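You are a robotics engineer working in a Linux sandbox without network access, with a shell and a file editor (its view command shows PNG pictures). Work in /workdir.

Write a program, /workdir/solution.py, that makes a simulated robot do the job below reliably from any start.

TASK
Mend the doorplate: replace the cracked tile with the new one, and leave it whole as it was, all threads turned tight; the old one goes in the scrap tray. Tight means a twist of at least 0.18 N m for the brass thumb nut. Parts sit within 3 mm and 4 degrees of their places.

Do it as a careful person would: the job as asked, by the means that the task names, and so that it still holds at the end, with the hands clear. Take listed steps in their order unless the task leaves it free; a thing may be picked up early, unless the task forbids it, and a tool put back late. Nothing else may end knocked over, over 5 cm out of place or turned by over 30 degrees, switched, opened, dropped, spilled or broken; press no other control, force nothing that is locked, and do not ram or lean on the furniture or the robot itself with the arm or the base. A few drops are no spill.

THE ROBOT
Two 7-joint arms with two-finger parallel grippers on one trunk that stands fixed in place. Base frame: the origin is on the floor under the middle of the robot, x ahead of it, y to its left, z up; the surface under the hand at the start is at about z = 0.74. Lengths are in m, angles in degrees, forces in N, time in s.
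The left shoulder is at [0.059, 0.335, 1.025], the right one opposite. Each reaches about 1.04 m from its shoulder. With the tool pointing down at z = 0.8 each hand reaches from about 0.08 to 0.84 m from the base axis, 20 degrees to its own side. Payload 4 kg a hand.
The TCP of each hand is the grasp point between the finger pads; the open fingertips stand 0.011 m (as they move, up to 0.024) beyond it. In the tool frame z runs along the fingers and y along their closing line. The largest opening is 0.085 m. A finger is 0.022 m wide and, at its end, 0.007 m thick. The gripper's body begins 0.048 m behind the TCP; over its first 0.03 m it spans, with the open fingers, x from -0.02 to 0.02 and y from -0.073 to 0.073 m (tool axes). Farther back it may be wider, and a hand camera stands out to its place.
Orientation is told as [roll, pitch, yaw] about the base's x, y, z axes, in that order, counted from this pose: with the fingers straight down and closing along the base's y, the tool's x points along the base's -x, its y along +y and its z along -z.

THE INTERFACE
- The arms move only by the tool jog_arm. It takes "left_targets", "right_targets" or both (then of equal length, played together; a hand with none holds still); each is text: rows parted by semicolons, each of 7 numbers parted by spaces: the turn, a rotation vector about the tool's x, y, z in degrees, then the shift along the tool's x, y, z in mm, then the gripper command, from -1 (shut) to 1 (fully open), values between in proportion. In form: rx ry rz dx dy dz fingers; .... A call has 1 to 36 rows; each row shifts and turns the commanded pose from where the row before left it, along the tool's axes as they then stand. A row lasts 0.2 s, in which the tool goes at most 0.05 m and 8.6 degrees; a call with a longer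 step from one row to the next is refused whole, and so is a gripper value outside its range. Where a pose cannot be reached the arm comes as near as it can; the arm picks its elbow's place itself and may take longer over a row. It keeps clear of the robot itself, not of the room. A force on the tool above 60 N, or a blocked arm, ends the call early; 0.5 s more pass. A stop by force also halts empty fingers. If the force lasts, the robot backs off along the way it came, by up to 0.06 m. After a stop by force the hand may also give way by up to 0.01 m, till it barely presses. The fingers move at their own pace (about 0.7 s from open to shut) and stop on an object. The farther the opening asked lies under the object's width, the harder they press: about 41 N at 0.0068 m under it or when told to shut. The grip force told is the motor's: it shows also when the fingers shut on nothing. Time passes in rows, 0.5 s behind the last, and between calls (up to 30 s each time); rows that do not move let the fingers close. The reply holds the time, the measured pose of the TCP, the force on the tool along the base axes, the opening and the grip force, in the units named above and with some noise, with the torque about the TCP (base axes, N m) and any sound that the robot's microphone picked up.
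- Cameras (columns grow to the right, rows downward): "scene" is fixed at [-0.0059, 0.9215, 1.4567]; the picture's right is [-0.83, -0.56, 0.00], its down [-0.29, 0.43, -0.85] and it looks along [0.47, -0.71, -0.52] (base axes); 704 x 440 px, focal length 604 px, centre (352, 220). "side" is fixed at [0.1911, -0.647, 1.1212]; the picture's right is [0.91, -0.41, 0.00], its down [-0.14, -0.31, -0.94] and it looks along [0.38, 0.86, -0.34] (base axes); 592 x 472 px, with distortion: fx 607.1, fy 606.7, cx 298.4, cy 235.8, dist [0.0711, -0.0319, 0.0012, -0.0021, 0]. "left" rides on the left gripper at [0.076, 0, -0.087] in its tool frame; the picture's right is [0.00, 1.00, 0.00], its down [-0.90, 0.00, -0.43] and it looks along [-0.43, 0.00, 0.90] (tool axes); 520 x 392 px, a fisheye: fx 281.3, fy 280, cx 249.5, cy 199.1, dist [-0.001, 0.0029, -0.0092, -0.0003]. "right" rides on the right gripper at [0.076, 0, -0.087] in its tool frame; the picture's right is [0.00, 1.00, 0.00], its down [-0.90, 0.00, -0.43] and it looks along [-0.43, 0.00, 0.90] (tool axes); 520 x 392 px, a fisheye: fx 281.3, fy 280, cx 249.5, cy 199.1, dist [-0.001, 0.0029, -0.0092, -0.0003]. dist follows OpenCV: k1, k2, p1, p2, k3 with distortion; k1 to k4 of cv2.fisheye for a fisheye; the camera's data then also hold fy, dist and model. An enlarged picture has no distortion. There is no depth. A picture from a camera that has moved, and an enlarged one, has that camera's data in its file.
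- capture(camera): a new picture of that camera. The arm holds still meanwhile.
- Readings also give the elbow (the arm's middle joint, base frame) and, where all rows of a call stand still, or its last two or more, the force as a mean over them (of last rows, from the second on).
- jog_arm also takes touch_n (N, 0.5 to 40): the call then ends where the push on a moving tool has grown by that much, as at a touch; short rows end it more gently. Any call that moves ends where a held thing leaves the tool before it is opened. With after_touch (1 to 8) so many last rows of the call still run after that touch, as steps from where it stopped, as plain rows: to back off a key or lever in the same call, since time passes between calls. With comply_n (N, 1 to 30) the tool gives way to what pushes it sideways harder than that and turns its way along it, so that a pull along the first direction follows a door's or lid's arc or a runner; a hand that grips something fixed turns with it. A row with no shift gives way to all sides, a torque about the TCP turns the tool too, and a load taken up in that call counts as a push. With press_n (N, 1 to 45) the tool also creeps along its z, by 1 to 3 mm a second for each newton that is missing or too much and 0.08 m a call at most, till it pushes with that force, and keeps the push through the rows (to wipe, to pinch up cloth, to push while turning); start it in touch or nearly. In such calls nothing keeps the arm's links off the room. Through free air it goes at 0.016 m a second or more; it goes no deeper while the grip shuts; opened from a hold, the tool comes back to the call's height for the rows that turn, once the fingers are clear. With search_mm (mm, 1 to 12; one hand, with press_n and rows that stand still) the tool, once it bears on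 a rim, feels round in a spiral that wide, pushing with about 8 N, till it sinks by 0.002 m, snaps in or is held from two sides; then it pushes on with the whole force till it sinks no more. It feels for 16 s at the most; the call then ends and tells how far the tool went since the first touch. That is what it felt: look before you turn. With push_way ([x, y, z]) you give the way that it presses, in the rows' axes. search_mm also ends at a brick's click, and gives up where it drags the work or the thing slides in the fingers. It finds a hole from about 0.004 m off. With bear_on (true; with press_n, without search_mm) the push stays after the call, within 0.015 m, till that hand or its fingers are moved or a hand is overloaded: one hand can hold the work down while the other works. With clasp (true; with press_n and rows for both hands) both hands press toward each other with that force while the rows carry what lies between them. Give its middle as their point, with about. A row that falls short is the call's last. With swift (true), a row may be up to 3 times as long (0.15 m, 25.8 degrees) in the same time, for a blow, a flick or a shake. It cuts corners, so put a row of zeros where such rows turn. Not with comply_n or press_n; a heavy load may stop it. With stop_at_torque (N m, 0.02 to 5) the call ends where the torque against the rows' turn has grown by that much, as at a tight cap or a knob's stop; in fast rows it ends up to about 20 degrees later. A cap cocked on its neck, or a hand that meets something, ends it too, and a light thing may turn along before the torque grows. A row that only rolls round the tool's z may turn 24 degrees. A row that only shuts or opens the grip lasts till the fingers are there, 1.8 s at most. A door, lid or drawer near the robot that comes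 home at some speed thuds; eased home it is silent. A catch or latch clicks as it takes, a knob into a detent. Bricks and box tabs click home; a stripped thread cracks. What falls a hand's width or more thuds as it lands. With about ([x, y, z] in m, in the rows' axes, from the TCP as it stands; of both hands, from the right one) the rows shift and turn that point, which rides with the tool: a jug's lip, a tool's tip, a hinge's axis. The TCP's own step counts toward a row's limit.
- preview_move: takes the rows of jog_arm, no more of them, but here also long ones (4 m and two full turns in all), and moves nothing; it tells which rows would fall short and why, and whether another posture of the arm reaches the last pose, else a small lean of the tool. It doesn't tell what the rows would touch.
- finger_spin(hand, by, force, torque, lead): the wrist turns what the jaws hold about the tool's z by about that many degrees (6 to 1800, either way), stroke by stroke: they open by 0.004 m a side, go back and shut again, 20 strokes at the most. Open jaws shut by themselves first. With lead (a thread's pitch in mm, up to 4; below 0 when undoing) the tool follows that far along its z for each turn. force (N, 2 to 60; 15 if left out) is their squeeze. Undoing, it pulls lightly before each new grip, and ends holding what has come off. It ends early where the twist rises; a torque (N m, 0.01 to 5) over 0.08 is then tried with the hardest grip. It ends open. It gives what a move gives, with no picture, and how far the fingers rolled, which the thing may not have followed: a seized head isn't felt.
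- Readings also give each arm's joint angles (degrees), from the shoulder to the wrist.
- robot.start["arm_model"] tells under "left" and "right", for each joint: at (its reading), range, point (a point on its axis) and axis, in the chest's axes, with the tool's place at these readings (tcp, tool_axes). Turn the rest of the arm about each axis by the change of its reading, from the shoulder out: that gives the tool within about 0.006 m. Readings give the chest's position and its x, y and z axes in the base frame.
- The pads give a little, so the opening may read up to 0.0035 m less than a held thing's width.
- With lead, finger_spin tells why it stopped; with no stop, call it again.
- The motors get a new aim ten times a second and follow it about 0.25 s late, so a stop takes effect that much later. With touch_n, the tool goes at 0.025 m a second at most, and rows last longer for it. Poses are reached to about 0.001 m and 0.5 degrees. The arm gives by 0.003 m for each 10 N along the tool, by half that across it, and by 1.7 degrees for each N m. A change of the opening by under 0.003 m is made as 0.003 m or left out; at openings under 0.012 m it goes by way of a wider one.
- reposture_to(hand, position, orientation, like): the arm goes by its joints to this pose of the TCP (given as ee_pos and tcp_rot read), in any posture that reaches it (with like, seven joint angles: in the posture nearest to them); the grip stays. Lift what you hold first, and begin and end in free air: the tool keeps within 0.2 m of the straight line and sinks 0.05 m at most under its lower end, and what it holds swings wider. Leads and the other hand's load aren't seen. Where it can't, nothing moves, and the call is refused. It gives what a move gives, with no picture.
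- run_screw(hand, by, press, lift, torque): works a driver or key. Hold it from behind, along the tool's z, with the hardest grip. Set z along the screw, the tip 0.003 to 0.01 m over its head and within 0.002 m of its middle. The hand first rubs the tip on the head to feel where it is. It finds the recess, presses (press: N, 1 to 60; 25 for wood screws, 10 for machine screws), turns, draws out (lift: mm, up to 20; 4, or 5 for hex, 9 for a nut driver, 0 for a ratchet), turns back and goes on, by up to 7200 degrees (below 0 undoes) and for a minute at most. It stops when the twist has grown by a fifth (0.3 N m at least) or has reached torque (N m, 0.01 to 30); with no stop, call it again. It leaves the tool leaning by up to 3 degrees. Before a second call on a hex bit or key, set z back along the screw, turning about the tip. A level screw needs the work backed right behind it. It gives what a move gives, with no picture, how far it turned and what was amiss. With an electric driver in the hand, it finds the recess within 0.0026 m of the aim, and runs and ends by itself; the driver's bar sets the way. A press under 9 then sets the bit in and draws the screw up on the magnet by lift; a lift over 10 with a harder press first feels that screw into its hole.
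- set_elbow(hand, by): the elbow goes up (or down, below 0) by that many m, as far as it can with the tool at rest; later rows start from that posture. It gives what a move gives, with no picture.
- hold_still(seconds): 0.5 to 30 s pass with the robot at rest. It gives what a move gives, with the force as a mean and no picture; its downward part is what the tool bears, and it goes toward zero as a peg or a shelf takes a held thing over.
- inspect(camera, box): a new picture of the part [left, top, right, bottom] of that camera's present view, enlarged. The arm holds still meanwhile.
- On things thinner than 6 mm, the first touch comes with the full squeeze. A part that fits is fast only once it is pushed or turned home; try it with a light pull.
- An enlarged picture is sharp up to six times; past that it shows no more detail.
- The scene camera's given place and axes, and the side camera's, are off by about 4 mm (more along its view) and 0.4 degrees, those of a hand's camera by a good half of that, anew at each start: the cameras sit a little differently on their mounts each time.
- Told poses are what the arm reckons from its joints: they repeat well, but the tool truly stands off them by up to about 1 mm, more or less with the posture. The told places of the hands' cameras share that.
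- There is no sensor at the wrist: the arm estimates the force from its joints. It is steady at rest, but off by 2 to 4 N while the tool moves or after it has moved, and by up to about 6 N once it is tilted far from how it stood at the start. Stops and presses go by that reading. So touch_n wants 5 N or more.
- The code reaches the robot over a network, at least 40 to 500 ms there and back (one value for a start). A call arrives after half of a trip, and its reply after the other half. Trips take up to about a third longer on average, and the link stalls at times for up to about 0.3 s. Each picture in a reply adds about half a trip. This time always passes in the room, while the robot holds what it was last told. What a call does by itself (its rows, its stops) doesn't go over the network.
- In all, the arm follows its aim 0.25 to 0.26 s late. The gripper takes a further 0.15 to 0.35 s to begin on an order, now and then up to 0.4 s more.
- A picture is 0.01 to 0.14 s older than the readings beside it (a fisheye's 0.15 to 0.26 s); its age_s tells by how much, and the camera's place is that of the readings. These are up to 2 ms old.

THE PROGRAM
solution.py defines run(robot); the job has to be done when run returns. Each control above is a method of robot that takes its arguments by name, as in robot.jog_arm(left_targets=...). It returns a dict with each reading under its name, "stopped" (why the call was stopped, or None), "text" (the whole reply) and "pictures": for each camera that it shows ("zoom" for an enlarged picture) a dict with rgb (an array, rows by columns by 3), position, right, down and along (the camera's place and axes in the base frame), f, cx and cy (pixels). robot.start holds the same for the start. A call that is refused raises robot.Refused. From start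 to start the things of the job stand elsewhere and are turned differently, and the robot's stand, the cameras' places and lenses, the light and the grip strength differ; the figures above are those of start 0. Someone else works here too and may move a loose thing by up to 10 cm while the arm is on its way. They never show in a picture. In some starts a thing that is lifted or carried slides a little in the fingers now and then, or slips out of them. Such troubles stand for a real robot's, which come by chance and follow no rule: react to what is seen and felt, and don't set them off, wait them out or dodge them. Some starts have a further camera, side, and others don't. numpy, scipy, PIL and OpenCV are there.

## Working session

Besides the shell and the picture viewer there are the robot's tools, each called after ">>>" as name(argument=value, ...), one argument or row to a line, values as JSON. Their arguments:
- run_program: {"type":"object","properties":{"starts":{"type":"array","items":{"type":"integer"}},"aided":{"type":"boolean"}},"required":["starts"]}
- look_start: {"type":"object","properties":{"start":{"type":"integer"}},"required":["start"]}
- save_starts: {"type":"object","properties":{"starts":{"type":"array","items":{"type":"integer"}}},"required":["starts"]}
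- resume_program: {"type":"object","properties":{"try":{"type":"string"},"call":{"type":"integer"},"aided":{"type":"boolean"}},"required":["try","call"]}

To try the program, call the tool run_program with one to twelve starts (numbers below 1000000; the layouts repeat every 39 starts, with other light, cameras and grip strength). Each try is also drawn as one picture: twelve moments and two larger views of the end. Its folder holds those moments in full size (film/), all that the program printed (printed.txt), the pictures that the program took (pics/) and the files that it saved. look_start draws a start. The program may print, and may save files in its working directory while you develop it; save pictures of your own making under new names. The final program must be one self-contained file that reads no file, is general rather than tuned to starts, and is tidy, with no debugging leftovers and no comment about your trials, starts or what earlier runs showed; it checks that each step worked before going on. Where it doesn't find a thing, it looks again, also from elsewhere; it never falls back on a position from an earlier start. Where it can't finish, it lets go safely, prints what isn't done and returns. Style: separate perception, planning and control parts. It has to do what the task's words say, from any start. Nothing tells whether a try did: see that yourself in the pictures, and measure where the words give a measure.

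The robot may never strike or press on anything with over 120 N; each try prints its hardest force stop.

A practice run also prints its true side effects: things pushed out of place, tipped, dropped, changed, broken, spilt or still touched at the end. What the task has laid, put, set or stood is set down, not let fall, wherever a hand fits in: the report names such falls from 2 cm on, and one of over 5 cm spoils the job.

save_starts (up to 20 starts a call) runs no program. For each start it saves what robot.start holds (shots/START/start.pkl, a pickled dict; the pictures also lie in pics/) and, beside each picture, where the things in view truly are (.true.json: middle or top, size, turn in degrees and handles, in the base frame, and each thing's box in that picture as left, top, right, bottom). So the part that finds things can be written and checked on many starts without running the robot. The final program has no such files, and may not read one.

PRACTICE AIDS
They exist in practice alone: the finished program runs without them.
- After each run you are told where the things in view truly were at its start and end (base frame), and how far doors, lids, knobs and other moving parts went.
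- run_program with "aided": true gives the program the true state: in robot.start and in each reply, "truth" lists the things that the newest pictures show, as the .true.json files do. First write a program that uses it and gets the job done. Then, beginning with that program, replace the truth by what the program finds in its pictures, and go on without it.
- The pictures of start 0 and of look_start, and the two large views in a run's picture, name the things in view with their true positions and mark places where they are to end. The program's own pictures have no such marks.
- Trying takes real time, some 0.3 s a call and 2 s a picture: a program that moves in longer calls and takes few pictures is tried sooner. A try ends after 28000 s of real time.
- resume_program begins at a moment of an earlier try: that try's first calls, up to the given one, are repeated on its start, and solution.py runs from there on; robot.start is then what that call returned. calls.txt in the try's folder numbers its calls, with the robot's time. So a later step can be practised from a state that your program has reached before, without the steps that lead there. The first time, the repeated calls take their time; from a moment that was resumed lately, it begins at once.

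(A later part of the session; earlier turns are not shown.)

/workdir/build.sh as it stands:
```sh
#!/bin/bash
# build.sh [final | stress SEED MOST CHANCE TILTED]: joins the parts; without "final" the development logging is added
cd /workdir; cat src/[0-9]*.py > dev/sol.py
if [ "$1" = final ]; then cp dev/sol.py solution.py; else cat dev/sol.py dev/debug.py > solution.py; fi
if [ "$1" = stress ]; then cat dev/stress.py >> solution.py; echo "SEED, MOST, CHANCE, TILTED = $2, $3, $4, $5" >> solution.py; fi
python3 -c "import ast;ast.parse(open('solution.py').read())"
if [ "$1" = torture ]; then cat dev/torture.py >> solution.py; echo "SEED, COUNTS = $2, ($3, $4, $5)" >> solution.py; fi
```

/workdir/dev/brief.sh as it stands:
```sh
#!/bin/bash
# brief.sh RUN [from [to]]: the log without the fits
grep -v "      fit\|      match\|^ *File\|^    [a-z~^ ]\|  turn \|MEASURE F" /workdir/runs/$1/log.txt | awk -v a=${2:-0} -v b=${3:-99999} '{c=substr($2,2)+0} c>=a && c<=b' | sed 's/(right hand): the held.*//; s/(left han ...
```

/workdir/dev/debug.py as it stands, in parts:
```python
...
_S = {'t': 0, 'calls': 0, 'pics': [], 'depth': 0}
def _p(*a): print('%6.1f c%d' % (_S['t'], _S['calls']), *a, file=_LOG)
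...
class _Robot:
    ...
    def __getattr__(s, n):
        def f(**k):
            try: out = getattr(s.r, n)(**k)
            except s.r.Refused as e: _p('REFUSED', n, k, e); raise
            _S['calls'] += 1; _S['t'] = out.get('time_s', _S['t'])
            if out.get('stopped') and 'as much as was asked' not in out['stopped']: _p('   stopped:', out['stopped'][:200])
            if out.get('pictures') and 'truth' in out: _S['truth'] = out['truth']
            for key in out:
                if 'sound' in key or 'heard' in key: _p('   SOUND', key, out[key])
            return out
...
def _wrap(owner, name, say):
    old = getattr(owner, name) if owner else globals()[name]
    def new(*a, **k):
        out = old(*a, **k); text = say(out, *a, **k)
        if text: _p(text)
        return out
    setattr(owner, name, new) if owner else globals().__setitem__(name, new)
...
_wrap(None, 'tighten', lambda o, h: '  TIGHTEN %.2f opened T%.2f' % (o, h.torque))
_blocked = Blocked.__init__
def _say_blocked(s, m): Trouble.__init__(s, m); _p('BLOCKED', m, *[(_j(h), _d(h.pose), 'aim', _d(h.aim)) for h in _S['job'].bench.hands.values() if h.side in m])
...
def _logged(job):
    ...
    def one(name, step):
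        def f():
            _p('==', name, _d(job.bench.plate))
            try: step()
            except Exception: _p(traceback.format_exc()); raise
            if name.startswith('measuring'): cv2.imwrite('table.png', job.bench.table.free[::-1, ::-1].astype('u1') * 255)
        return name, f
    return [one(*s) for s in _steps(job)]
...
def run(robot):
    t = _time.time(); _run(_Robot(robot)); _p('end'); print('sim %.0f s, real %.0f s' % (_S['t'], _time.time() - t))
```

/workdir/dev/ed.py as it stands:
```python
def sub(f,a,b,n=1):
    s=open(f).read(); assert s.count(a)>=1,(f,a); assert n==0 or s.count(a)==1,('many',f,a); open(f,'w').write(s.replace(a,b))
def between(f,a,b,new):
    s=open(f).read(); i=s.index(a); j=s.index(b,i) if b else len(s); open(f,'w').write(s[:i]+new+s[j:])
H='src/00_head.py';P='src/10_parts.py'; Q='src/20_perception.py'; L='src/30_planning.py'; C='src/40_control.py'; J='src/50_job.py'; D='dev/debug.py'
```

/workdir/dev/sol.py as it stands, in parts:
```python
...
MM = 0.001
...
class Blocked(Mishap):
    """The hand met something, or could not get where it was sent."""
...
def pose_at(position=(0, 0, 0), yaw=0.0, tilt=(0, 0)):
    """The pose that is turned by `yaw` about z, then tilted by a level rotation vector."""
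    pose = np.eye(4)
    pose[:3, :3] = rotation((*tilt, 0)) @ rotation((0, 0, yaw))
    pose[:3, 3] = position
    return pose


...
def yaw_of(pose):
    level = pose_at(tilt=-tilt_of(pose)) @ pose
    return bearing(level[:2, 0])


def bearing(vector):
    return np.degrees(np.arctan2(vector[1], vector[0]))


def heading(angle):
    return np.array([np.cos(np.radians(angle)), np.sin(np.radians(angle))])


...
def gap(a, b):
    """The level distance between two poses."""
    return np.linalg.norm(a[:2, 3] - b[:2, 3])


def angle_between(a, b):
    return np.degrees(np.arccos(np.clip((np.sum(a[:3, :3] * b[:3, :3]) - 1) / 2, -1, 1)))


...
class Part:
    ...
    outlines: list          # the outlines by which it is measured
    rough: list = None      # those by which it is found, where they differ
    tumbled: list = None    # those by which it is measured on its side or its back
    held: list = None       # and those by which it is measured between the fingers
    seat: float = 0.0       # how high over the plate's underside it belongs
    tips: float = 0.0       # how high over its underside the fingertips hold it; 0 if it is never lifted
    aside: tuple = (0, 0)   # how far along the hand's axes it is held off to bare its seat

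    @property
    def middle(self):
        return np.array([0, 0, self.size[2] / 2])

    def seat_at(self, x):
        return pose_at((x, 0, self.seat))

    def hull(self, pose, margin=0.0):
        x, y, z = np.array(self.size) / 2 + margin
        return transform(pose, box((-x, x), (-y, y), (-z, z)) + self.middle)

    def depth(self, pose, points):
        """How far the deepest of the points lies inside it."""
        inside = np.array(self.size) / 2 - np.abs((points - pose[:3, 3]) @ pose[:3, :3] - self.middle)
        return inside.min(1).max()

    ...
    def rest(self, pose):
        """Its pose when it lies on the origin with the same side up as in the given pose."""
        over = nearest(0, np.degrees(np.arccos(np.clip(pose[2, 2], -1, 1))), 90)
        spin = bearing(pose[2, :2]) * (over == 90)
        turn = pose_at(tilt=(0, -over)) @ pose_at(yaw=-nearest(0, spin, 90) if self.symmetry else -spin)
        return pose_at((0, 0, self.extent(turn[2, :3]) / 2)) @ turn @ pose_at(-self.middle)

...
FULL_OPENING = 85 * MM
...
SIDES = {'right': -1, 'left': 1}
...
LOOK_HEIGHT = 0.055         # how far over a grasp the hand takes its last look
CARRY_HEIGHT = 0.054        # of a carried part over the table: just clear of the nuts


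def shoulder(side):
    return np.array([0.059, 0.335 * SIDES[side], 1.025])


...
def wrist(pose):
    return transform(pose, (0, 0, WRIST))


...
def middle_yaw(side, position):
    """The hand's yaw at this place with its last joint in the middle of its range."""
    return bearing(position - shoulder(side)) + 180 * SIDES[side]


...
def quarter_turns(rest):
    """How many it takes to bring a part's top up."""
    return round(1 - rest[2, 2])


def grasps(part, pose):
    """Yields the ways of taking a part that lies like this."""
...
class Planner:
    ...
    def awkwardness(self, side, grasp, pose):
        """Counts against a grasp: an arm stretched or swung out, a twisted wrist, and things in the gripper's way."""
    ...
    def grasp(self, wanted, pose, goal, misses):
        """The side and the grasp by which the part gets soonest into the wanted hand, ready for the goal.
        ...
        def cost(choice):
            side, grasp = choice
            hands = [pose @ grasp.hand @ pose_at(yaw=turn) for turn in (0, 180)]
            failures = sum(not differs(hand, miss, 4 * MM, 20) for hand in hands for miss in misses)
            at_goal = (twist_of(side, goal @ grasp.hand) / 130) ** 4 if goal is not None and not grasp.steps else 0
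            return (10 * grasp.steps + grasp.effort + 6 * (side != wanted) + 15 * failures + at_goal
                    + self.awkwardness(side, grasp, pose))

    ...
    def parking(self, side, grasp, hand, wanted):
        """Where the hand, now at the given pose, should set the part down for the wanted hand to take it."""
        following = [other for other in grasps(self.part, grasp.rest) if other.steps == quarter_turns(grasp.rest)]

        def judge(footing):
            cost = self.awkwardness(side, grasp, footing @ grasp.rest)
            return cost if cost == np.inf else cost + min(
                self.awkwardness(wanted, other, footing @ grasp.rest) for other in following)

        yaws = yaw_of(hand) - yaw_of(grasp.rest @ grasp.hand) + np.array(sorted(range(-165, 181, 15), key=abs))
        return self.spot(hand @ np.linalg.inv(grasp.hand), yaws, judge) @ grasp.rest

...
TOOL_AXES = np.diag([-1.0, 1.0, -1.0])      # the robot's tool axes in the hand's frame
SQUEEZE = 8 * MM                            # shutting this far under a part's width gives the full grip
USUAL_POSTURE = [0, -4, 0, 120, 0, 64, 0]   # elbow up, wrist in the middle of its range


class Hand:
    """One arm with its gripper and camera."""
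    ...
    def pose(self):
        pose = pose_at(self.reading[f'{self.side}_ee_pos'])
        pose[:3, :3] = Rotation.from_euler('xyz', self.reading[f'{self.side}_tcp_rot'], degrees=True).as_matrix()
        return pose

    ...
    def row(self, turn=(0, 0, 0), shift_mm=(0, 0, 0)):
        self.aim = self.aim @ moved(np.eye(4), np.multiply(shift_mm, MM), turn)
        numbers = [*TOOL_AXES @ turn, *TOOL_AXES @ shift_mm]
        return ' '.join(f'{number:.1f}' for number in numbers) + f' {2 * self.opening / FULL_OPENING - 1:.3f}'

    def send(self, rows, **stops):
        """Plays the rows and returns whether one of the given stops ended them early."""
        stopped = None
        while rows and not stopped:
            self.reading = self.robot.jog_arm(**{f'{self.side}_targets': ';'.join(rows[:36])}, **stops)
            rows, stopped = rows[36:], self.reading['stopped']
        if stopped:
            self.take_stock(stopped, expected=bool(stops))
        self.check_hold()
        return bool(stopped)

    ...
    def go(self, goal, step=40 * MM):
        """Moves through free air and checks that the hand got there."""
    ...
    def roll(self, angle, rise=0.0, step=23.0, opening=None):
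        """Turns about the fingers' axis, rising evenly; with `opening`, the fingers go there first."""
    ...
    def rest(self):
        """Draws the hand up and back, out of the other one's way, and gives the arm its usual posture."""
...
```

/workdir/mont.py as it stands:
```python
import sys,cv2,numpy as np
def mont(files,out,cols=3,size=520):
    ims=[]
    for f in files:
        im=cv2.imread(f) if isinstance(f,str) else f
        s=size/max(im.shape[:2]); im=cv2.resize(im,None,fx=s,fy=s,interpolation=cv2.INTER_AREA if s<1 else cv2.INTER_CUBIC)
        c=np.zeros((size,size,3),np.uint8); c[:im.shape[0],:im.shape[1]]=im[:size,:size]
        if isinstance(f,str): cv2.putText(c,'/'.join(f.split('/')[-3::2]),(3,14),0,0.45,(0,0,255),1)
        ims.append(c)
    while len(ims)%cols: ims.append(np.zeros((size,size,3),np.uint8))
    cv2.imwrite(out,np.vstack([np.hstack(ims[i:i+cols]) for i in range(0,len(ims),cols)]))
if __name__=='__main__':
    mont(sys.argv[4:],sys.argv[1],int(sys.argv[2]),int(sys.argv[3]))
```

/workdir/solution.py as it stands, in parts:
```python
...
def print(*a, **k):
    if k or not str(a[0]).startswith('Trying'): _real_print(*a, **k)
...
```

```bash
cd /workdir && grep "BLOCKED\|rest \|feel" runs/027_start38/log.txt | sed 's/.*measured one//' | cut -c1-140 | head -24; grep -n "feel right" runs/027_start38/log.txt | head -8; sed -n 112,122p runs/027_start38/calls.txt | cut -c1-300; ls runs/027_start21
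```

```text
  27.2 c19   rest right j[ -5  -4  -3 121   0  64   2]
  39.3 c22   rest left j[ -5  -4  -3 121   0  64   2]
  67.3 c36   feel right short 10.2 xy[0.5 0.7] F[-1.  -1.1  1.6] w75.1 touch j[ 43  51  19  83 -20  49 -71]
  79.8 c44   feel right short -0.4 xy[-0.1 -0.3] F[-0.5 -0.8  1.1] w40.1 j[  58   50   31   83  -28   55 -118]
 200.4 c82   feel right short 7.0 xy[ 0.4 -0.5] F[-0.3 -0.6  2.7] w24.1 touch j[ 24  72 -56  54  55  76  36]
 215.8 c92   feel right short 0.0 xy[-1.2  0.2] F[ 0.  -0.5  0.3] w35.7 j[ 25  70 -49  55  48  72  -6]
 ('j[ -50   52 -103  111   40   80   34]', '[ 357.3 -249.2  972.7] y-82.9 t[10.5  6.8]', 'aim', '[ 356.9 -249.5  972.2] y-82.8 t[10.4  6.9]'
 ('j[ -48   52 -101  111   40   79   33]', '[ 358.2 -238.9  966.5] y-83.0 t[10.5  6.8]', 'aim', '[ 358.1 -238.7  966.4] y-82.9 t[10.4  6.9]'
 ('j[ -50   51 -103  113   40   80   30]', '[ 349.1 -251.4  970.4] y-85.2 t[8.9 6.1]', 'aim', '[ 349.3 -251.5  970.1] y-85.2 t[8.9 6.1]')
 ('j[ -48   50 -102  113   40   78   29]', '[ 346.2 -239.8  966.9] y-85.3 t[8.8 6.2]', 'aim', '[ 346.3 -239.6  966.9] y-85.3 t[8.8 6.2]')
 ('j[ -48   54 -107  114   42   83   24]', '[ 341.1 -248.9  969.6] y-86.6 t[7.9 5.9]', 'aim', '[ 341.2 -248.8  969.5] y-86.5 t[7.9 6. ]')
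 ('j[ -47   57 -111  114   44   87   18]', '[ 338.4 -253.9  971.9] y-87.3 t[7.6 5.7]', 'aim', '[ 338.3 -253.8  971.9] y-87.3 t[7.7 5.7]')
 ('j[ -50   58 -114  116   45   90   13]', '[ 328.4 -275.   977.4] y-91.5 t[5.7 4.4]', 'aim', '[ 328.4 -275.1  977.4] y-91.5 t[5.8 4.4]')
 ('j[ -55   56 -116  118   44   91   11]', '[ 319.9 -298.3  982.9] y-96.2 t[4.1 2.9]', 'aim', '[ 319.9 -298.2  982.9] y-96.2 t[4.1 2.8]')
 ('j[ -56   56 -117  118   44   91   11]', '[ 316.6 -300.7  982. ] y-96.7 t[3.9 3.2]', 'aim', '[ 316.6 -300.7  982. ] y-96.7 t[3.9 3.2]')
 ('j[ -56   56 -117  118   43   91   10]', '[ 314.2 -302.   981.1] y-97.0 t[3.9 3.5]', 'aim', '[ 314.2 -302.1  981.1] y-97.0 t[3.9 3.5]')
 ('j[ -56   56 -117  119   43   91   10]', '[ 312.4 -303.2  980.9] y-97.2 t[3.9 3.4]', 'aim', '[ 312.3 -303.1  980.9] y-97.2 t[3.9 3.4]')
 ('j[ -56   56 -117  119   43   91   10]', '[ 310.9 -303.7  980.9] y-97.4 t[4.  3.4]', 'aim', '[ 310.9 -303.7  980.9] y-97.4 t[4.  3.4]')
 ('j[ -57   56 -117  119   43   91   10]', '[ 310.5 -304.3  981.1] y-97.7 t[4.  3.6]', 'aim', '[ 310.5 -304.3  981.1] y-97.7 t[4.  3.6]')
 ('j[ -57   56 -117  119   43   90   10]', '[ 308.8 -305.4  980. ] y-97.9 t[3.9 3.6]', 'aim', '[ 308.7 -305.5  979.9] y-97.9 t[3.9 3.6]')
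 ('j[ -57   56 -117  119   43   91   10]', '[ 307.7 -306.5  980.3] y-98.1 t[4.  3.7]', 'aim', '[ 307.6 -306.5  980.2] y-98.1 t[4.  3.7]')
 ('j[ -58   56 -118  120   43   90   10]', '[ 306.7 -307.2  979.7] y-98.5 t[4.  3.6]', 'aim', '[ 306.7 -307.2  979.7] y-98.5 t[4.  3.6]')
 ('j[ -58   56 -118  120   42   91    9]', '[ 306.5 -309.   980.7] y-98.8 t[4.1 3.6]', 'aim', '[ 306.5 -308.9  980.7] y-98.8 t[4.1 3.6]')
 ('j[ -58   56 -118  120   42   91    9]', '[ 306.2 -310.5  980.1] y-99.1 t[3.9 3.6]', 'aim', '[ 306.2 -310.5  980.1] y-99.1 t[3.9 3.6]')
19:  67.3 c36   feel right short 10.2 xy[0.5 0.7] F[-1.  -1.1  1.6] w75.1 touch j[ 43  51  19  83 -20  49 -71]
30:  79.8 c44   feel right short -0.4 xy[-0.1 -0.3] F[-0.5 -0.8  1.1] w40.1 j[  58   50   31   83  -28   55 -118]
49: 200.4 c82   feel right short 7.0 xy[ 0.4 -0.5] F[-0.3 -0.6  2.7] w24.1 touch j[ 24  72 -56  54  55  76  36]
58: 215.8 c92   feel right short 0.0 xy[-1.2  0.2] F[ 0.  -0.5  0.3] w35.7 j[ 25  70 -49  55  48  72  -6]
112 257.8 s jog_arm
113 259.1 s hold_still
114 259.3 s inspect
115 261.9 s jog_arm
116 265.3 s jog_arm
117 266.5 s hold_still
118 267.5 s jog_arm
119 269.5 s jog_arm
120 270.8 s hold_still
121 271.7 s jog_arm
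122 273.3 s jog_arm
calls.txt
film
film.png
log.txt
pics
printed.txt
solution.py
tri01.pkl
tri02.pkl
tri03.pkl
tri04.pkl
```

```bash
cd /workdir && cat dev/sol.py > solution.py && cat >> solution.py <<'EOF'

np.set_printoptions(precision=0, suppress=True, linewidth=200)
def run(robot):
    h = Hand(robot, 'right'); l = Hand(robot, 'left'); l.rest(); h.rest()
    def say(t):
        e = np.array(h.reading['right_elbow']); w = wrist(h.pose) - shoulder('right'); n = np.array([w[1], -w[0], 0]); n /= np.linalg.norm(n)
        print('%-22s t%.0f' % (t, h.reading['time_s']), np.array(h.reading['right_joint angles']), 'elbow', e * 1000, 'out %.0f' % (1000 * (e - shoulder('right')) @ n), 'err', (h.pose[:3, 3] - h.aim[:3, 3]) * 1000, '%.1f' % angle_between(h.pose, h.aim))
    def up(by=0.3):
        h.reading = robot.set_elbow(hand='right', by=by); say('set_elbow'); 
        if by == 0.31: print(h.reading['text'][:400])
    for xy in ((0.55, -0.05), (0.4, -0.12)):
        p = np.array([*xy, 0.88]); m = middle_yaw('right', p)
        h.go(pose_at(p, m)); say('at %s' % (xy,))
        for k in range(2):
            for tw in (-80, -120, -160, 0, 80, 120, 160):
                h.roll(m + tw - h.yaw); say('roll %d' % tw)
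        up(0.31)
        h.roll(m - 160 - h.yaw); say('roll -160'); up()
        h.roll(m - h.yaw); say('roll 0'); up()
    for tw in (0, 60, 120, 150, -60, -120, -150):
        p = np.array([0.55, 0.1, 0.88]); h.go(pose_at(p, middle_yaw('right', p) + tw / 2)); h.go(pose_at(p, middle_yaw('right', p) + tw)); say('left side %d' % tw); up()
        p = np.array([0.55, -0.25, 0.88]); h.go(pose_at(p, middle_yaw('right', p) + tw)); say('right side %d' % tw); up()
        h.roll(-tw)
EOF
```

```text
(no output)
```

>>> run_program(
  starts=[38],
  aided=true,
)

```text
start 38: the program ran to its end; ended at 226 s after 110 calls; force stops 0; side effects: none; picture: runs/028_start38/film.png
truly, at the start (base frame, m): doorplate back middle [0.527, -0.037, 0.762], turned -53.0 degrees; new tile middle [0.574, -0.295, 0.753], turned 177.0 degrees; number five tile middle [0.498, 0.002, 0.758], turned -53.0 degrees; number three tile middle [0.556, -0.077, 0.758], turned -53.0 degrees; tile frame middle [0.527, -0.037, 0.769], turned -53.0 degrees; brass thumb nut middle [0.473, 0.036, 0.78], turned -53.0 degrees; brass thumb nut middle [0.581, -0.11, 0.78], turned -53.0 degrees; cracked tile middle [0.527, -0.037, 0.758], turned -53.0 degrees; scrap tray top [0.656, 0.258, 0.744], turned -101.0 degrees; tile board middle [0.673, -0.347, 0.748], turned -90.0 degrees; scrap tray middle [0.656, 0.258, 0.752], turned -101.0 degrees; doorplate leaflet middle [0.885, 0.06, 0.873], turned -82.0 degrees
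truly, at the end (base frame, m): doorplate back middle [0.527, -0.037, 0.762], turned -53.0 degrees; new tile middle [0.574, -0.295, 0.753], turned 177.0 degrees; number five tile middle [0.498, 0.002, 0.758], turned -53.0 degrees; number three tile middle [0.556, -0.077, 0.758], turned -53.0 degrees; tile frame middle [0.527, -0.037, 0.769], turned -53.0 degrees; brass thumb nut middle [0.473, 0.036, 0.78], turned -53.0 degrees; brass thumb nut middle [0.581, -0.11, 0.78], turned -53.0 degrees; cracked tile middle [0.527, -0.037, 0.758], turned -53.0 degrees; scrap tray top [0.656, 0.258, 0.744], turned -101.0 degrees; tile board middle [0.673, -0.347, 0.748], turned -90.0 degrees; scrap tray middle [0.656, 0.258, 0.752], turned -101.0 degrees
-326. 1368.] out 33 err [-1.  0. -0.] 0.4
left side 120          t154 [ 41.  55.  -2.  48.   2.  76. 120.] elbow [ 327. -109. 1264.] out 9 err [-0.  0.  0.] 0.1
set_elbow              t155 [ 41.  56.  -2.  48.   2.  76. 120.] elbow [ 327. -109. 1263.] out 9 err [-0.  0.  0.] 0.0
right side 120         t159 [ 13.  35.   6.  91.  -4.  55. 124.] elbow [ 294. -282. 1371.] out -12 err [-0. -0. -0.] 0.2
set_elbow              t160 [ 13.  35.   6.  91.  -4.  55. 124.] elbow [ 294. -282. 1371.] out -12 err [-0. -0. -0.] 0.2
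left side 150          t172 [ 50.  56.  26.  49. -22.  78. 160.] elbow [ 289.  -63. 1256.] out -51 err [ 0.  0. -0.] 0.3
set_elbow              t173 [ 47.  56.  16.  49. -13.  77. 156.] elbow [ 302.  -80. 1262.] out -30 err [0. 0. 0.] 0.4
right side 150         t178 [ 24.  36.  23.  91. -16.  56. 164.] elbow [ 289. -237. 1365.] out -57 err [-0.  0. -0.] 0.2
set_elbow              t179 [ 16.  35.  10.  91.  -7.  55. 156.] elbow [ 294. -271. 1370.] out -23 err [ 1.  0. -0.] 0.1
left side -60          t188 [ 63.  69.  78.  50. -66.  95. -34.] elbow [ 248.   17. 1170.] out -138 err [ 0. -0. -1.] 0.3
set_elbow              t191 [ 50.  56.  26.  49. -22.  78. -50.] elbow [ 290.  -63. 1255.] out -50 err [ 0. -0. -0.] 0.2
right side -60         t194 [ 29.  37.  32.  92. -22.  58. -40.] elbow [ 287. -212. 1359.] out -83 err [-1. -0.  1.] 0.2
set_elbow              t195 [ 26.  36.  26.  91. -18.  57. -44.] elbow [ 288. -227. 1363.] out -68 err [-1. -1.  1.] 0.0
left side -120         t201 [  42.   55.    3.   48.   -2.   76. -118.] elbow [ 320. -102. 1264.] out -2 err [ 1. -0.  1.] 0.1
set_elbow              t202 [  42.   55.    3.   48.   -2.   76. -118.] elbow [ 320. -102. 1264.] out -2 err [ 0. -1.  0.] 0.1
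right side -120        t207 [  15.   35.   10.   91.   -7.   55. -114.] elbow [ 293. -271. 1371.] out -23 err [0. 0. 0.] 0.2
set_elbow              t208 [  15.   35.   10.   91.   -7.   55. -114.] elbow [ 293. -271. 1370.] out -23 err [ 0.  0. -1.] 0.2
left side -150         t218 [  27.   62.  -46.   47.   40.   83. -168.] elbow [ 394. -169. 1225.] out 98 err [0. 1. 0.] 0.1
set_elbow              t220 [  37.   56.  -12.   48.   10.   77. -155.] elbow [ 342. -124. 1259.] out 30 err [ 0.  0. -0.] 0.1
right side -150        t222 [   6.   35.   -6.   90.    4.   55. -152.] elbow [ 299. -312. 1371.] out 18 err [-1.  0.  1.] 0.2
set_elbow              t223 [   6.   35.   -5.   90.    4.   55. -153.] elbow [ 299. -311. 1371.] out 17 err [-1.  0.  1.] 0.2
```

```bash
cd /workdir && cut -c1-135 runs/028_start38/printed.txt | sed 's/  */ /g' | head -64
```

```text
at (0.55, -0.05) t28 [ 24. 44. -11. 74. 9. 63. -6.] elbow [ 326. -218. 1331.] out 33 err [ 1. -1. -0.] 0.4
roll -80 t29 [ 53. 49. 47. 76. -36. 70. -54.] elbow [ 257. -77. 1298.] out -124 err [1. 0. 0.] 0.2
roll -120 t30 [ 62. 60. 74. 77. -57. 83. -82.] elbow [ 240. -10. 1231.] out -190 err [ 1. -0. 1.] 0.6
roll -160 t32 [ 63. 64. 81. 76. -62. 88. -120.] elbow [ 240. 6. 1204.] out -203 err [1. 0. 0.] 0.4
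roll 0 t35 [ 12. 48. -35. 74. 28. 66. -19.] elbow [ 363. -273. 1311.] out 98 err [ 1. -1. -0.] 0.3
roll 80 t37 [ 0. 62. -70. 73. 57. 82. 44.] elbow [ 427. -337. 1230.] out 186 err [ 1. -1. -0.] 0.2
roll 120 t38 [ -1. 66. -79. 73. 64. 87. 81.] elbow [ 442. -347. 1201.] out 202 err [ 1. -1. 0.] 0.2
roll 160 t40 [ -1. 70. -85. 73. 69. 91. 119.] elbow [ 452. -350. 1177.] out 209 err [ 1. -1. -0.] 0.2
roll -80 t44 [ 59. 54. 62. 76. -47. 76. -48.] elbow [ 246. -41. 1268.] out -161 err [ 0. -1. 0.] 0.5
roll -120 t45 [ 62. 61. 76. 76. -58. 85. -81.] elbow [ 242. -5. 1222.] out -194 err [ 1. -1. -0.] 0.4
roll -160 t46 [ 63. 65. 84. 76. -65. 90. -118.] elbow [ 242. 9. 1194.] out -206 err [ 1. -0. -0.] 0.2
roll 0 t49 [ 13. 47. -32. 74. 25. 66. -17.] elbow [ 358. -265. 1315.] out 90 err [ 1. -1. 1.] 0.4
roll 80 t51 [ -1. 64. -75. 73. 61. 84. 42.] elbow [ 435. -344. 1215.] out 195 err [ 1. -1. -0.] 0.2
roll 120 t52 [ -1. 68. -82. 73. 67. 89. 80.] elbow [ 448. -349. 1187.] out 206 err [ 1. -1. -0.] 0.2
roll 160 t54 [ -1. 72. -88. 73. 72. 93. 118.] elbow [ 457. -351. 1164.] out 213 err [ 0. -0. 0.] 0.2
set_elbow t57 [ 21. 44. -16. 74. 12. 63. 152.] elbow [ 333. -230. 1329.] out 47 err [ 1. -1. 0.] 0.3
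time_s: 57.2
left_ee_pos: [0.3091, 0.3351, 0.9952]
left_tcp_rot: [0.0, 0.1, 179.9]
left_ft_force: [-1.0, -2.8, -1.2]
left_ft_torque: [0.27, -0.13, -0.13]
left_grip_width: 0.0853
left_gripper_force: 0.1
left_joint angles: [-3.0, -4.5, -1.4, 120.9, -0.1, 63.5, 1.7]
left_elbow: [0.026, 0.334, 1.4441]
right_ee_pos: [0.5506, -0.0508, 0.8802]
right_tcp_rot: [-0.1, -0.1, 9.8]
right_ft_force: [-0.2, 0.1, 
roll -160 t63 [ 62. 59. 72. 76. -55. 82. -123.] elbow [ 241. -14. 1236.] out -186 err [ 1. -1. -0.] 0.6
set_elbow t66 [ 37. 43. 14. 75. -11. 63. -152.] elbow [ 292. -160. 1332.] out -34 err [ 1. -1. 0.] 0.4
roll 0 t69 [ 3. 55. -57. 73. 46. 75. -30.] elbow [ 403. -318. 1268.] out 157 err [ 1. -1. 0.] 0.2
set_elbow t72 [26. 43. -6. 74. 5. 63. -3.] elbow [ 320. -209. 1333.] out 21 err [ 1. -1. 0.] 0.3
at (0.4, -0.12) t73 [ 25. 24. -8. 110. 5. 45. -4.] elbow [ 220. -261. 1408.] out 23 err [ 0. -0. 0.] 0.6
roll -80 t75 [ 68. 31. 52. 111. -30. 53. -49.] elbow [ 151. -128. 1383.] out -126 err [ 1. -0. 1.] 0.6
roll -120 t76 [ 80. 45. 79. 111. -49. 67. -69.] elbow [ 126. -33. 1316.] out -220 err [ 0. -1. 1.] 0.2
roll -160 t78 [ 81. 65. 100. 111. -63. 90. -95.] elbow [ 133. 48. 1195.] out -284 err [ 1. -1. -0.] 0.4
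roll 0 t80 [ 23. 25. -12. 109. 7. 46. -6.] elbow [ 225. -267. 1407.] out 31 err [ 0. -0. 0.] 0.1
roll 80 t82 [-11. 44. -69. 108. 47. 62. 35.] elbow [ 341. -395. 1331.] out 201 err [ 1. -1. 0.] 0.3
roll 120 t83 [-14. 63. -91. 108. 64. 83. 59.] elbow [ 418. -433. 1222.] out 274 err [ 1. -0. -0.] 0.4
roll 160 t84 [-13. 70. -98. 108. 68. 91. 96.] elbow [ 439. -431. 1177.] out 284 err [ 0. -0. -1.] 0.1
roll -80 t88 [ 79. 44. 76. 112. -48. 65. -31.] elbow [ 126. -42. 1325.] out -212 err [ 0. 0. -0.] 0.4
roll -120 t90 [ 81. 63. 99. 112. -62. 87. -56.] elbow [ 131. 42. 1208.] out -280 err [ 1. -1. 0.] 0.3
roll -160 t91 [ 80. 70. 105. 111. -66. 96. -93.] elbow [ 142. 60. 1162.] out -288 err [0. 0. 0.] 0.6
roll 0 t94 [ 28. 24. -5. 110. 3. 46. -2.] elbow [ 216. -253. 1408.] out 14 err [ 1. -1. 0.] 0.2
roll 80 t96 [ -9. 40. -62. 108. 42. 59. 40.] elbow [ 323. -378. 1350.] out 177 err [ 1. -1. 0.] 0.2
roll 120 t97 [-14. 58. -86. 108. 60. 78. 62.] elbow [ 401. -429. 1252.] out 262 err [ 0. -1. -0.] 0.3
roll 160 t98 [-14. 68. -96. 108. 67. 89. 96.] elbow [ 434. -433. 1189.] out 282 err [-0. -0. -0.] 0.3
set_elbow t102 [ 17. 26. -20. 109. 12. 47. 149.] elbow [ 236. -282. 1404.] out 49 err [ 0. -0. 0.] 0.4
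time_s: 101.7
left_ee_pos: [0.3091, 0.3351, 0.9952]
left_tcp_rot: [0.0, 0.1, 179.9]
left_ft_force: [0.9, 0.8, 0.8]
left_ft_torque: [-0.23, 0.18, -0.15]
left_grip_width: 0.0853
left_gripper_force: 0.1
left_joint angles: [-3.0, -4.5, -1.4, 120.9, -0.1, 63.5, 1.7]
left_elbow: [0.026, 0.334, 1.4439]
right_ee_pos: [0.4003, -0.1204, 0.8801]
right_tcp_rot: [0.0, 0.0, 11.8]
right_ft_force: [-0.4, -1.1, -0
roll -160 t107 [ 82. 56. 91. 111. -57. 79. -101.] elbow [ 124. 17. 1254.] out -262 err [ 1. 0. -0.] 0.4
set_elbow t110 [ 55. 26. 33. 110. -18. 48. -141.] elbow [ 174. -177. 1400.] out -72 err [ 0. -1. 0.] 0.2
roll 0 t113 [-14. 56. -84. 108. 58. 75. -56.] elbow [ 391. -426. 1266.] out 253 err [ 1. -0. 0.] 0.3
set_elbow t116 [ 14. 27. -23. 109. 14. 47. -14.] elbow [ 242. -289. 1402.] out 59 err [ 0. -0. 0.] 0.3
```

```bash
cd /workdir && cat > /tmp/e.py <<'EOF'
import sys; sys.path.insert(0,'dev')
from ed import *
sub(C,'''USUAL_POSTURE = [0, -4, 0, 120, 0, 64, 0]   # elbow up, wrist in the middle of its range
''','''USUAL_POSTURE = [0, -4, 0, 120, 0, 64, 0]   # elbow up, wrist in the middle of its range
ELBOW_SWING = 2.2 * MM                      # how far the elbow goes round for each degree that the hand turns
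MOST_ROWS = 36
''')
sub(C,'''    @property
    def part_pose(self):''','''    @property
    def swivel(self):
        """How far the elbow stands outward of the upright plane through the shoulder and the wrist."""
        outward = heading(bearing(wrist(self.pose) - shoulder(self.side)) + 90 * SIDES[self.side])
        return outward @ (self.reading[f'{self.side}_elbow'] - shoulder(self.side))[:2]

    @property
    def part_pose(self):''')
between(C,'''        numbers = [*TOOL_AXES @ turn''','''        if stopped:
            self.take_stock''','''        return [*TOOL_AXES @ turn, *TOOL_AXES @ shift_mm, 2 * self.opening / FULL_OPENING - 1]

    def mind_elbow(self, rows):
        """Keeps the elbow from swinging out beside the robot; returns how many rows may pass till the next check."""
        sign = SIDES[self.side]
        room = max(0.31 - 0.55 * max(sign * wrist(pose)[1] for pose in (self.pose, self.aim)), 0.1)
        swings = np.maximum.accumulate(np.cumsum([sign * row[2] * ELBOW_SWING for row in rows]))
        if room > 0.21 or (swings[-1] < 0.025 and gap(self.pose, self.aim) < 0.06):
            return MOST_ROWS
        if self.swivel + swings[:2].max() > room:
            with suppress(self.robot.Refused):
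                self.reading = self.robot.set_elbow(hand=self.side, by=0.3)
        return np.clip(np.searchsorted(self.swivel + swings, room), 2, MOST_ROWS)

    def send(self, rows, **stops):
        """Plays the rows and returns whether one of the given stops ended them early."""
        stopped = None
        while rows and not stopped:
            count = self.mind_elbow(rows)
            text = ';'.join(' '.join(f'{number:.3f}' for number in row) for row in rows[:count])
            self.reading = self.robot.jog_arm(**{f'{self.side}_targets': text}, **stops)
            rows, stopped = rows[count:], self.reading['stopped']
''')
between(L,'''        following = [other for other in grasps''','''        yaws = yaw_of(hand)''','''        quarters = quarter_turns(grasp.rest)
        following = [(taker, other) for other in grasps(self.part, grasp.rest) if other.steps == quarters
                     for taker in (SIDES if quarters else (wanted,))]

        def judge(footing):
            cost = self.awkwardness(side, grasp, footing @ grasp.rest)
            return cost if cost == np.inf else cost + min(
                50, *(self.awkwardness(taker, other, footing @ grasp.rest) + OTHER_HAND * (taker != wanted)
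                      for taker, other in following))

''')
sub(L,"6 * (side != wanted)","OTHER_HAND * (side != wanted)")
sub(L,'''CARRY_HEIGHT = 0.054        # of a carried part over the table: just clear of the nuts
''','''CARRY_HEIGHT = 0.054        # of a carried part over the table: just clear of the nuts
OTHER_HAND = 6              # the points against taking a part with another hand than the one that needs it
''')
sub(D,"            if out.get('pictures') and 'truth' in out","""            for side, sign in SIDES.items():
                if side + '_elbow' in out and sign * out[side + '_elbow'][1] > 0.475: _p('   ELBOW', side, n, np.array(out[side + '_elbow']) * 1000)
            if n == 'set_elbow': _S['tucks'] = _S.get('tucks', 0) + 1
            if out.get('pictures') and 'truth' in out""")
sub(D,"print('sim %.0f s, real %.0f s' % (_S['t'], _time.time() - t))","print('sim %.0f s, real %.0f s, tucks %d' % (_S['t'], _time.time() - t, _S.get('tucks', 0)))")
sub(D,"            if name.startswith('measuring'): cv2.imwrite('table.png', job.bench.table.free[::-1, ::-1].astype('u1') * 255)\n","")
sub(D,"_blocked = Blocked.__init__","_wrap(Job, 'study_plate', lambda o, j: cv2.imwrite('table.png', j.bench.table.free[::-1, ::-1].astype('u1') * 255) and None)\n_blocked = Blocked.__init__")
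EOF
python3 /tmp/e.py && ./build.sh && awk 'length>120' src/*.py; ls runs/*/table.png | awk -F/ '{print $2}' | tr '\n' ' '; dev/brief.sh 027_start21 | grep "parking\|==" | cut -c1-120
```

```text
015_start0 016_start1 016_start17 016_start3 016_start30 017_start43 017_start44 017_start45 017_start46 017_start47 017_start49 017_start58 017_start63 017_start64 017_start66 017_start73 017_start77 019_start43 019_start47 019_start63 019_start64 020_start1 020_start17 020_start19 020_start24 020_start25 020_start27 020_start30 020_start38 020_start43 020_start47 020_start63 020_start64 022_start19 023_start2 024_start1 024_start12 024_start14 024_start19 024_start20 024_start22 024_start24 024_start38 024_start5 024_start6 024_start7 024_start9  0.0 c0 == finding the things None
 21.1 c27 == measuring the doorplate [399.8 -83.2 740. ] y98.3
 74.5 c48 == taking off the left thumb nut [397.9 -83.6 739.4] y-81.7
 202.6 c89 parking mid [481.9 0.4 746.9] low 739.4 foot y-104.0 hand [481.9 0.4 769.5] y-104.0 t[-0. 0.]
 217.5 c99 == nut drops [397.3 -83.5 739.4] y-81.6
 281.9 c134 parking mid [481.9 0.4 746.9] low 739.4 foot y-114.3 hand [481.9 0.4 769.5] y-114.3 t[-0. 0.]
 363.4 c180 parking mid [481.9 0.4 746.9] low 739.4 foot y-103.2 hand [481.9 0.4 769.5] y-148.2 t[-0. 0.]
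 501.9 c265 parking mid [481.9 0.4 751.9] low 739.4 up[ 1.1 -9.9 -0. ] foot y96.1 t[ 0. -0.] hand [480. 17.6 767.4] y-83
 544.7 c287 parking mid [481.9 0.4 746.9] low 739.4 foot y-8.1 hand [480.4 12.6 767.4] y-83.1 t[-34.8 -4.2]
 641.1 c340 parking mid [481.9 0.4 746.9] low 739.4 foot y6.5 hand [481.9 0.4 769.5] y-173.5 t[-0. 0.]
 659.3 c353 == taking off the right thumb nut [399. -83.8 739.4] y-80.4
 785.5 c396 parking mid [ 505.9 -143.6 746.9] low 739.4 foot y-103.3 hand [ 505.9 -143.6 769.5] y-103.3 t[-0. 0.]
 799.8 c406 == taking off the frame [399.6 -83. 739.4] y-80.6
```

>>> run_program(
  starts=[21],
  aided=true,
)

```text
start 21: the program ran to its end; ended at 894 s after 445 calls; force stops 0; side effects: none; picture: runs/029_start21/film.png
truly, at the start (base frame, m): doorplate back middle [0.398, -0.084, 0.762], turned -81.0 degrees; new tile middle [0.478, -0.349, 0.754], turned 33.0 degrees; number five tile middle [0.391, -0.036, 0.758], turned -81.0 degrees; number three tile middle [0.406, -0.133, 0.758], turned -81.0 degrees; tile frame middle [0.398, -0.084, 0.769], turned -81.0 degrees; brass thumb nut middle [0.385, 0.006, 0.78], turned -81.0 degrees; brass thumb nut middle [0.412, -0.174, 0.78], turned -81.0 degrees; cracked tile middle [0.398, -0.084, 0.758], turned -81.0 degrees; scrap tray top [0.543, 0.185, 0.744], turned -84.0 degrees; scrap tray middle [0.543, 0.185, 0.752], turned -84.0 degrees; doorplate leaflet middle [0.746, -0.004, 0.873], turned -93.0 degrees; tile board middle [0.564, -0.413, 0.748], turned -100.0 degrees
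truly, at the end (base frame, m): doorplate back middle [0.398, -0.083, 0.762], turned -81.0 degrees; new tile middle [0.397, -0.083, 0.758], turned -81.0 degrees; number five tile middle [0.39, -0.034, 0.758], turned -81.0 degrees; number three tile middle [0.405, -0.132, 0.758], turned -81.0 degrees; tile frame middle [0.398, -0.084, 0.769], turned -81.0 degrees; brass thumb nut middle [0.384, 0.007, 0.78], turned -129.0 degrees; brass thumb nut middle [0.412, -0.173, 0.78], turned -129.0 degrees; cracked tile middle [0.542, 0.184, 0.75], turned -79.0 degrees; scrap tray top [0.543, 0.185, 0.744], turned -84.0 degrees; tile board middle [0.564, -0.413, 0.748], turned -100.0 degrees; scrap tray middle [0.543, 0.185, 0.752], turned -84.0 degrees
The left thumb nut is tightened with 0.30 N m.
The right thumb nut is tightened with 0.42 N m.
The doorplate is mended.
sim 894 s, real 1251 s, tucks 0
```

```bash
cd /workdir && grep "ELBOW\|parking\|GRASP" runs/029_start21/log.txt | cut -c1-150; grep -c set_elbow runs/029_start21/calls.txt; cp runs/029_start21/table.png /tmp/t21.png; python3 mont.py /tmp/m.png 5 360 runs/029_start21/table.png runs/029_start21/film/00_0s.png runs/024_start{1,12,14,19,20,22,24,38,5,6,7,9}/table.png runs/020_start17/table.png
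```

```text
 199.3 c89   parking mid [481.8   0.3 747. ] low 739.5 up[ 0.  0. 10.] foot y-104.3 t[-0.  0.] hand [481.8   0.3 769.6] y-104.3 t[-0.  0.]
 342.4 c145   parking mid [ 505.8 -143.7  747. ] low 739.5 up[ 0.  0. 10.] foot y-102.7 t[-0.  0.] hand [ 505.8 -143.7  769.6] y-102.7 t[-0.  0.]
 359.5 c158   GRASP tile frame right steps 0 effort 0.0 awk 0.1 twist 64 w58 hand [397.2 -81.9 785.5] y-78.8 t[-0.  0.]
 371.5 c165   parking mid [ 373.8 -371.7  743.5] low 739.5 up[ 0.  0. 10.] foot y-93.8 t[-0.  0.] hand [ 373.8 -371.7  760.5] y-93.8 t[-0.  0.]
 390.4 c178   GRASP cracked tile left steps 0 effort 0.0 awk 0.0 twist 28 w50 hand [397.3 -82.1 778.6] y101.2 t[-0.  0.]
 460.4 c217   GRASP new tile right steps 0 effort 0.0 awk 2.1 twist 34 w50 hand [ 473.5 -347.7  770.7] y-148.2 t[ -2.4 -14.3]
 498.6 c241   GRASP tile frame right steps 0 effort 0.0 awk 0.4 twist 93 w58 hand [ 373.7 -372.6  760.5] y-93.8 t[-0.  0.]
 540.0 c269   GRASP left thumb nut right steps 0 effort 0.0 awk 0.0 twist 8 w25 hand [481.2  -0.1 769.6] y-149.3 t[-0.  0.]
 674.7 c326   GRASP right thumb nut right steps 0 effort 0.0 awk 0.0 twist 9 w25 hand [ 506.3 -144.8  769.6] y-147.7 t[-0.  0.]
0
```

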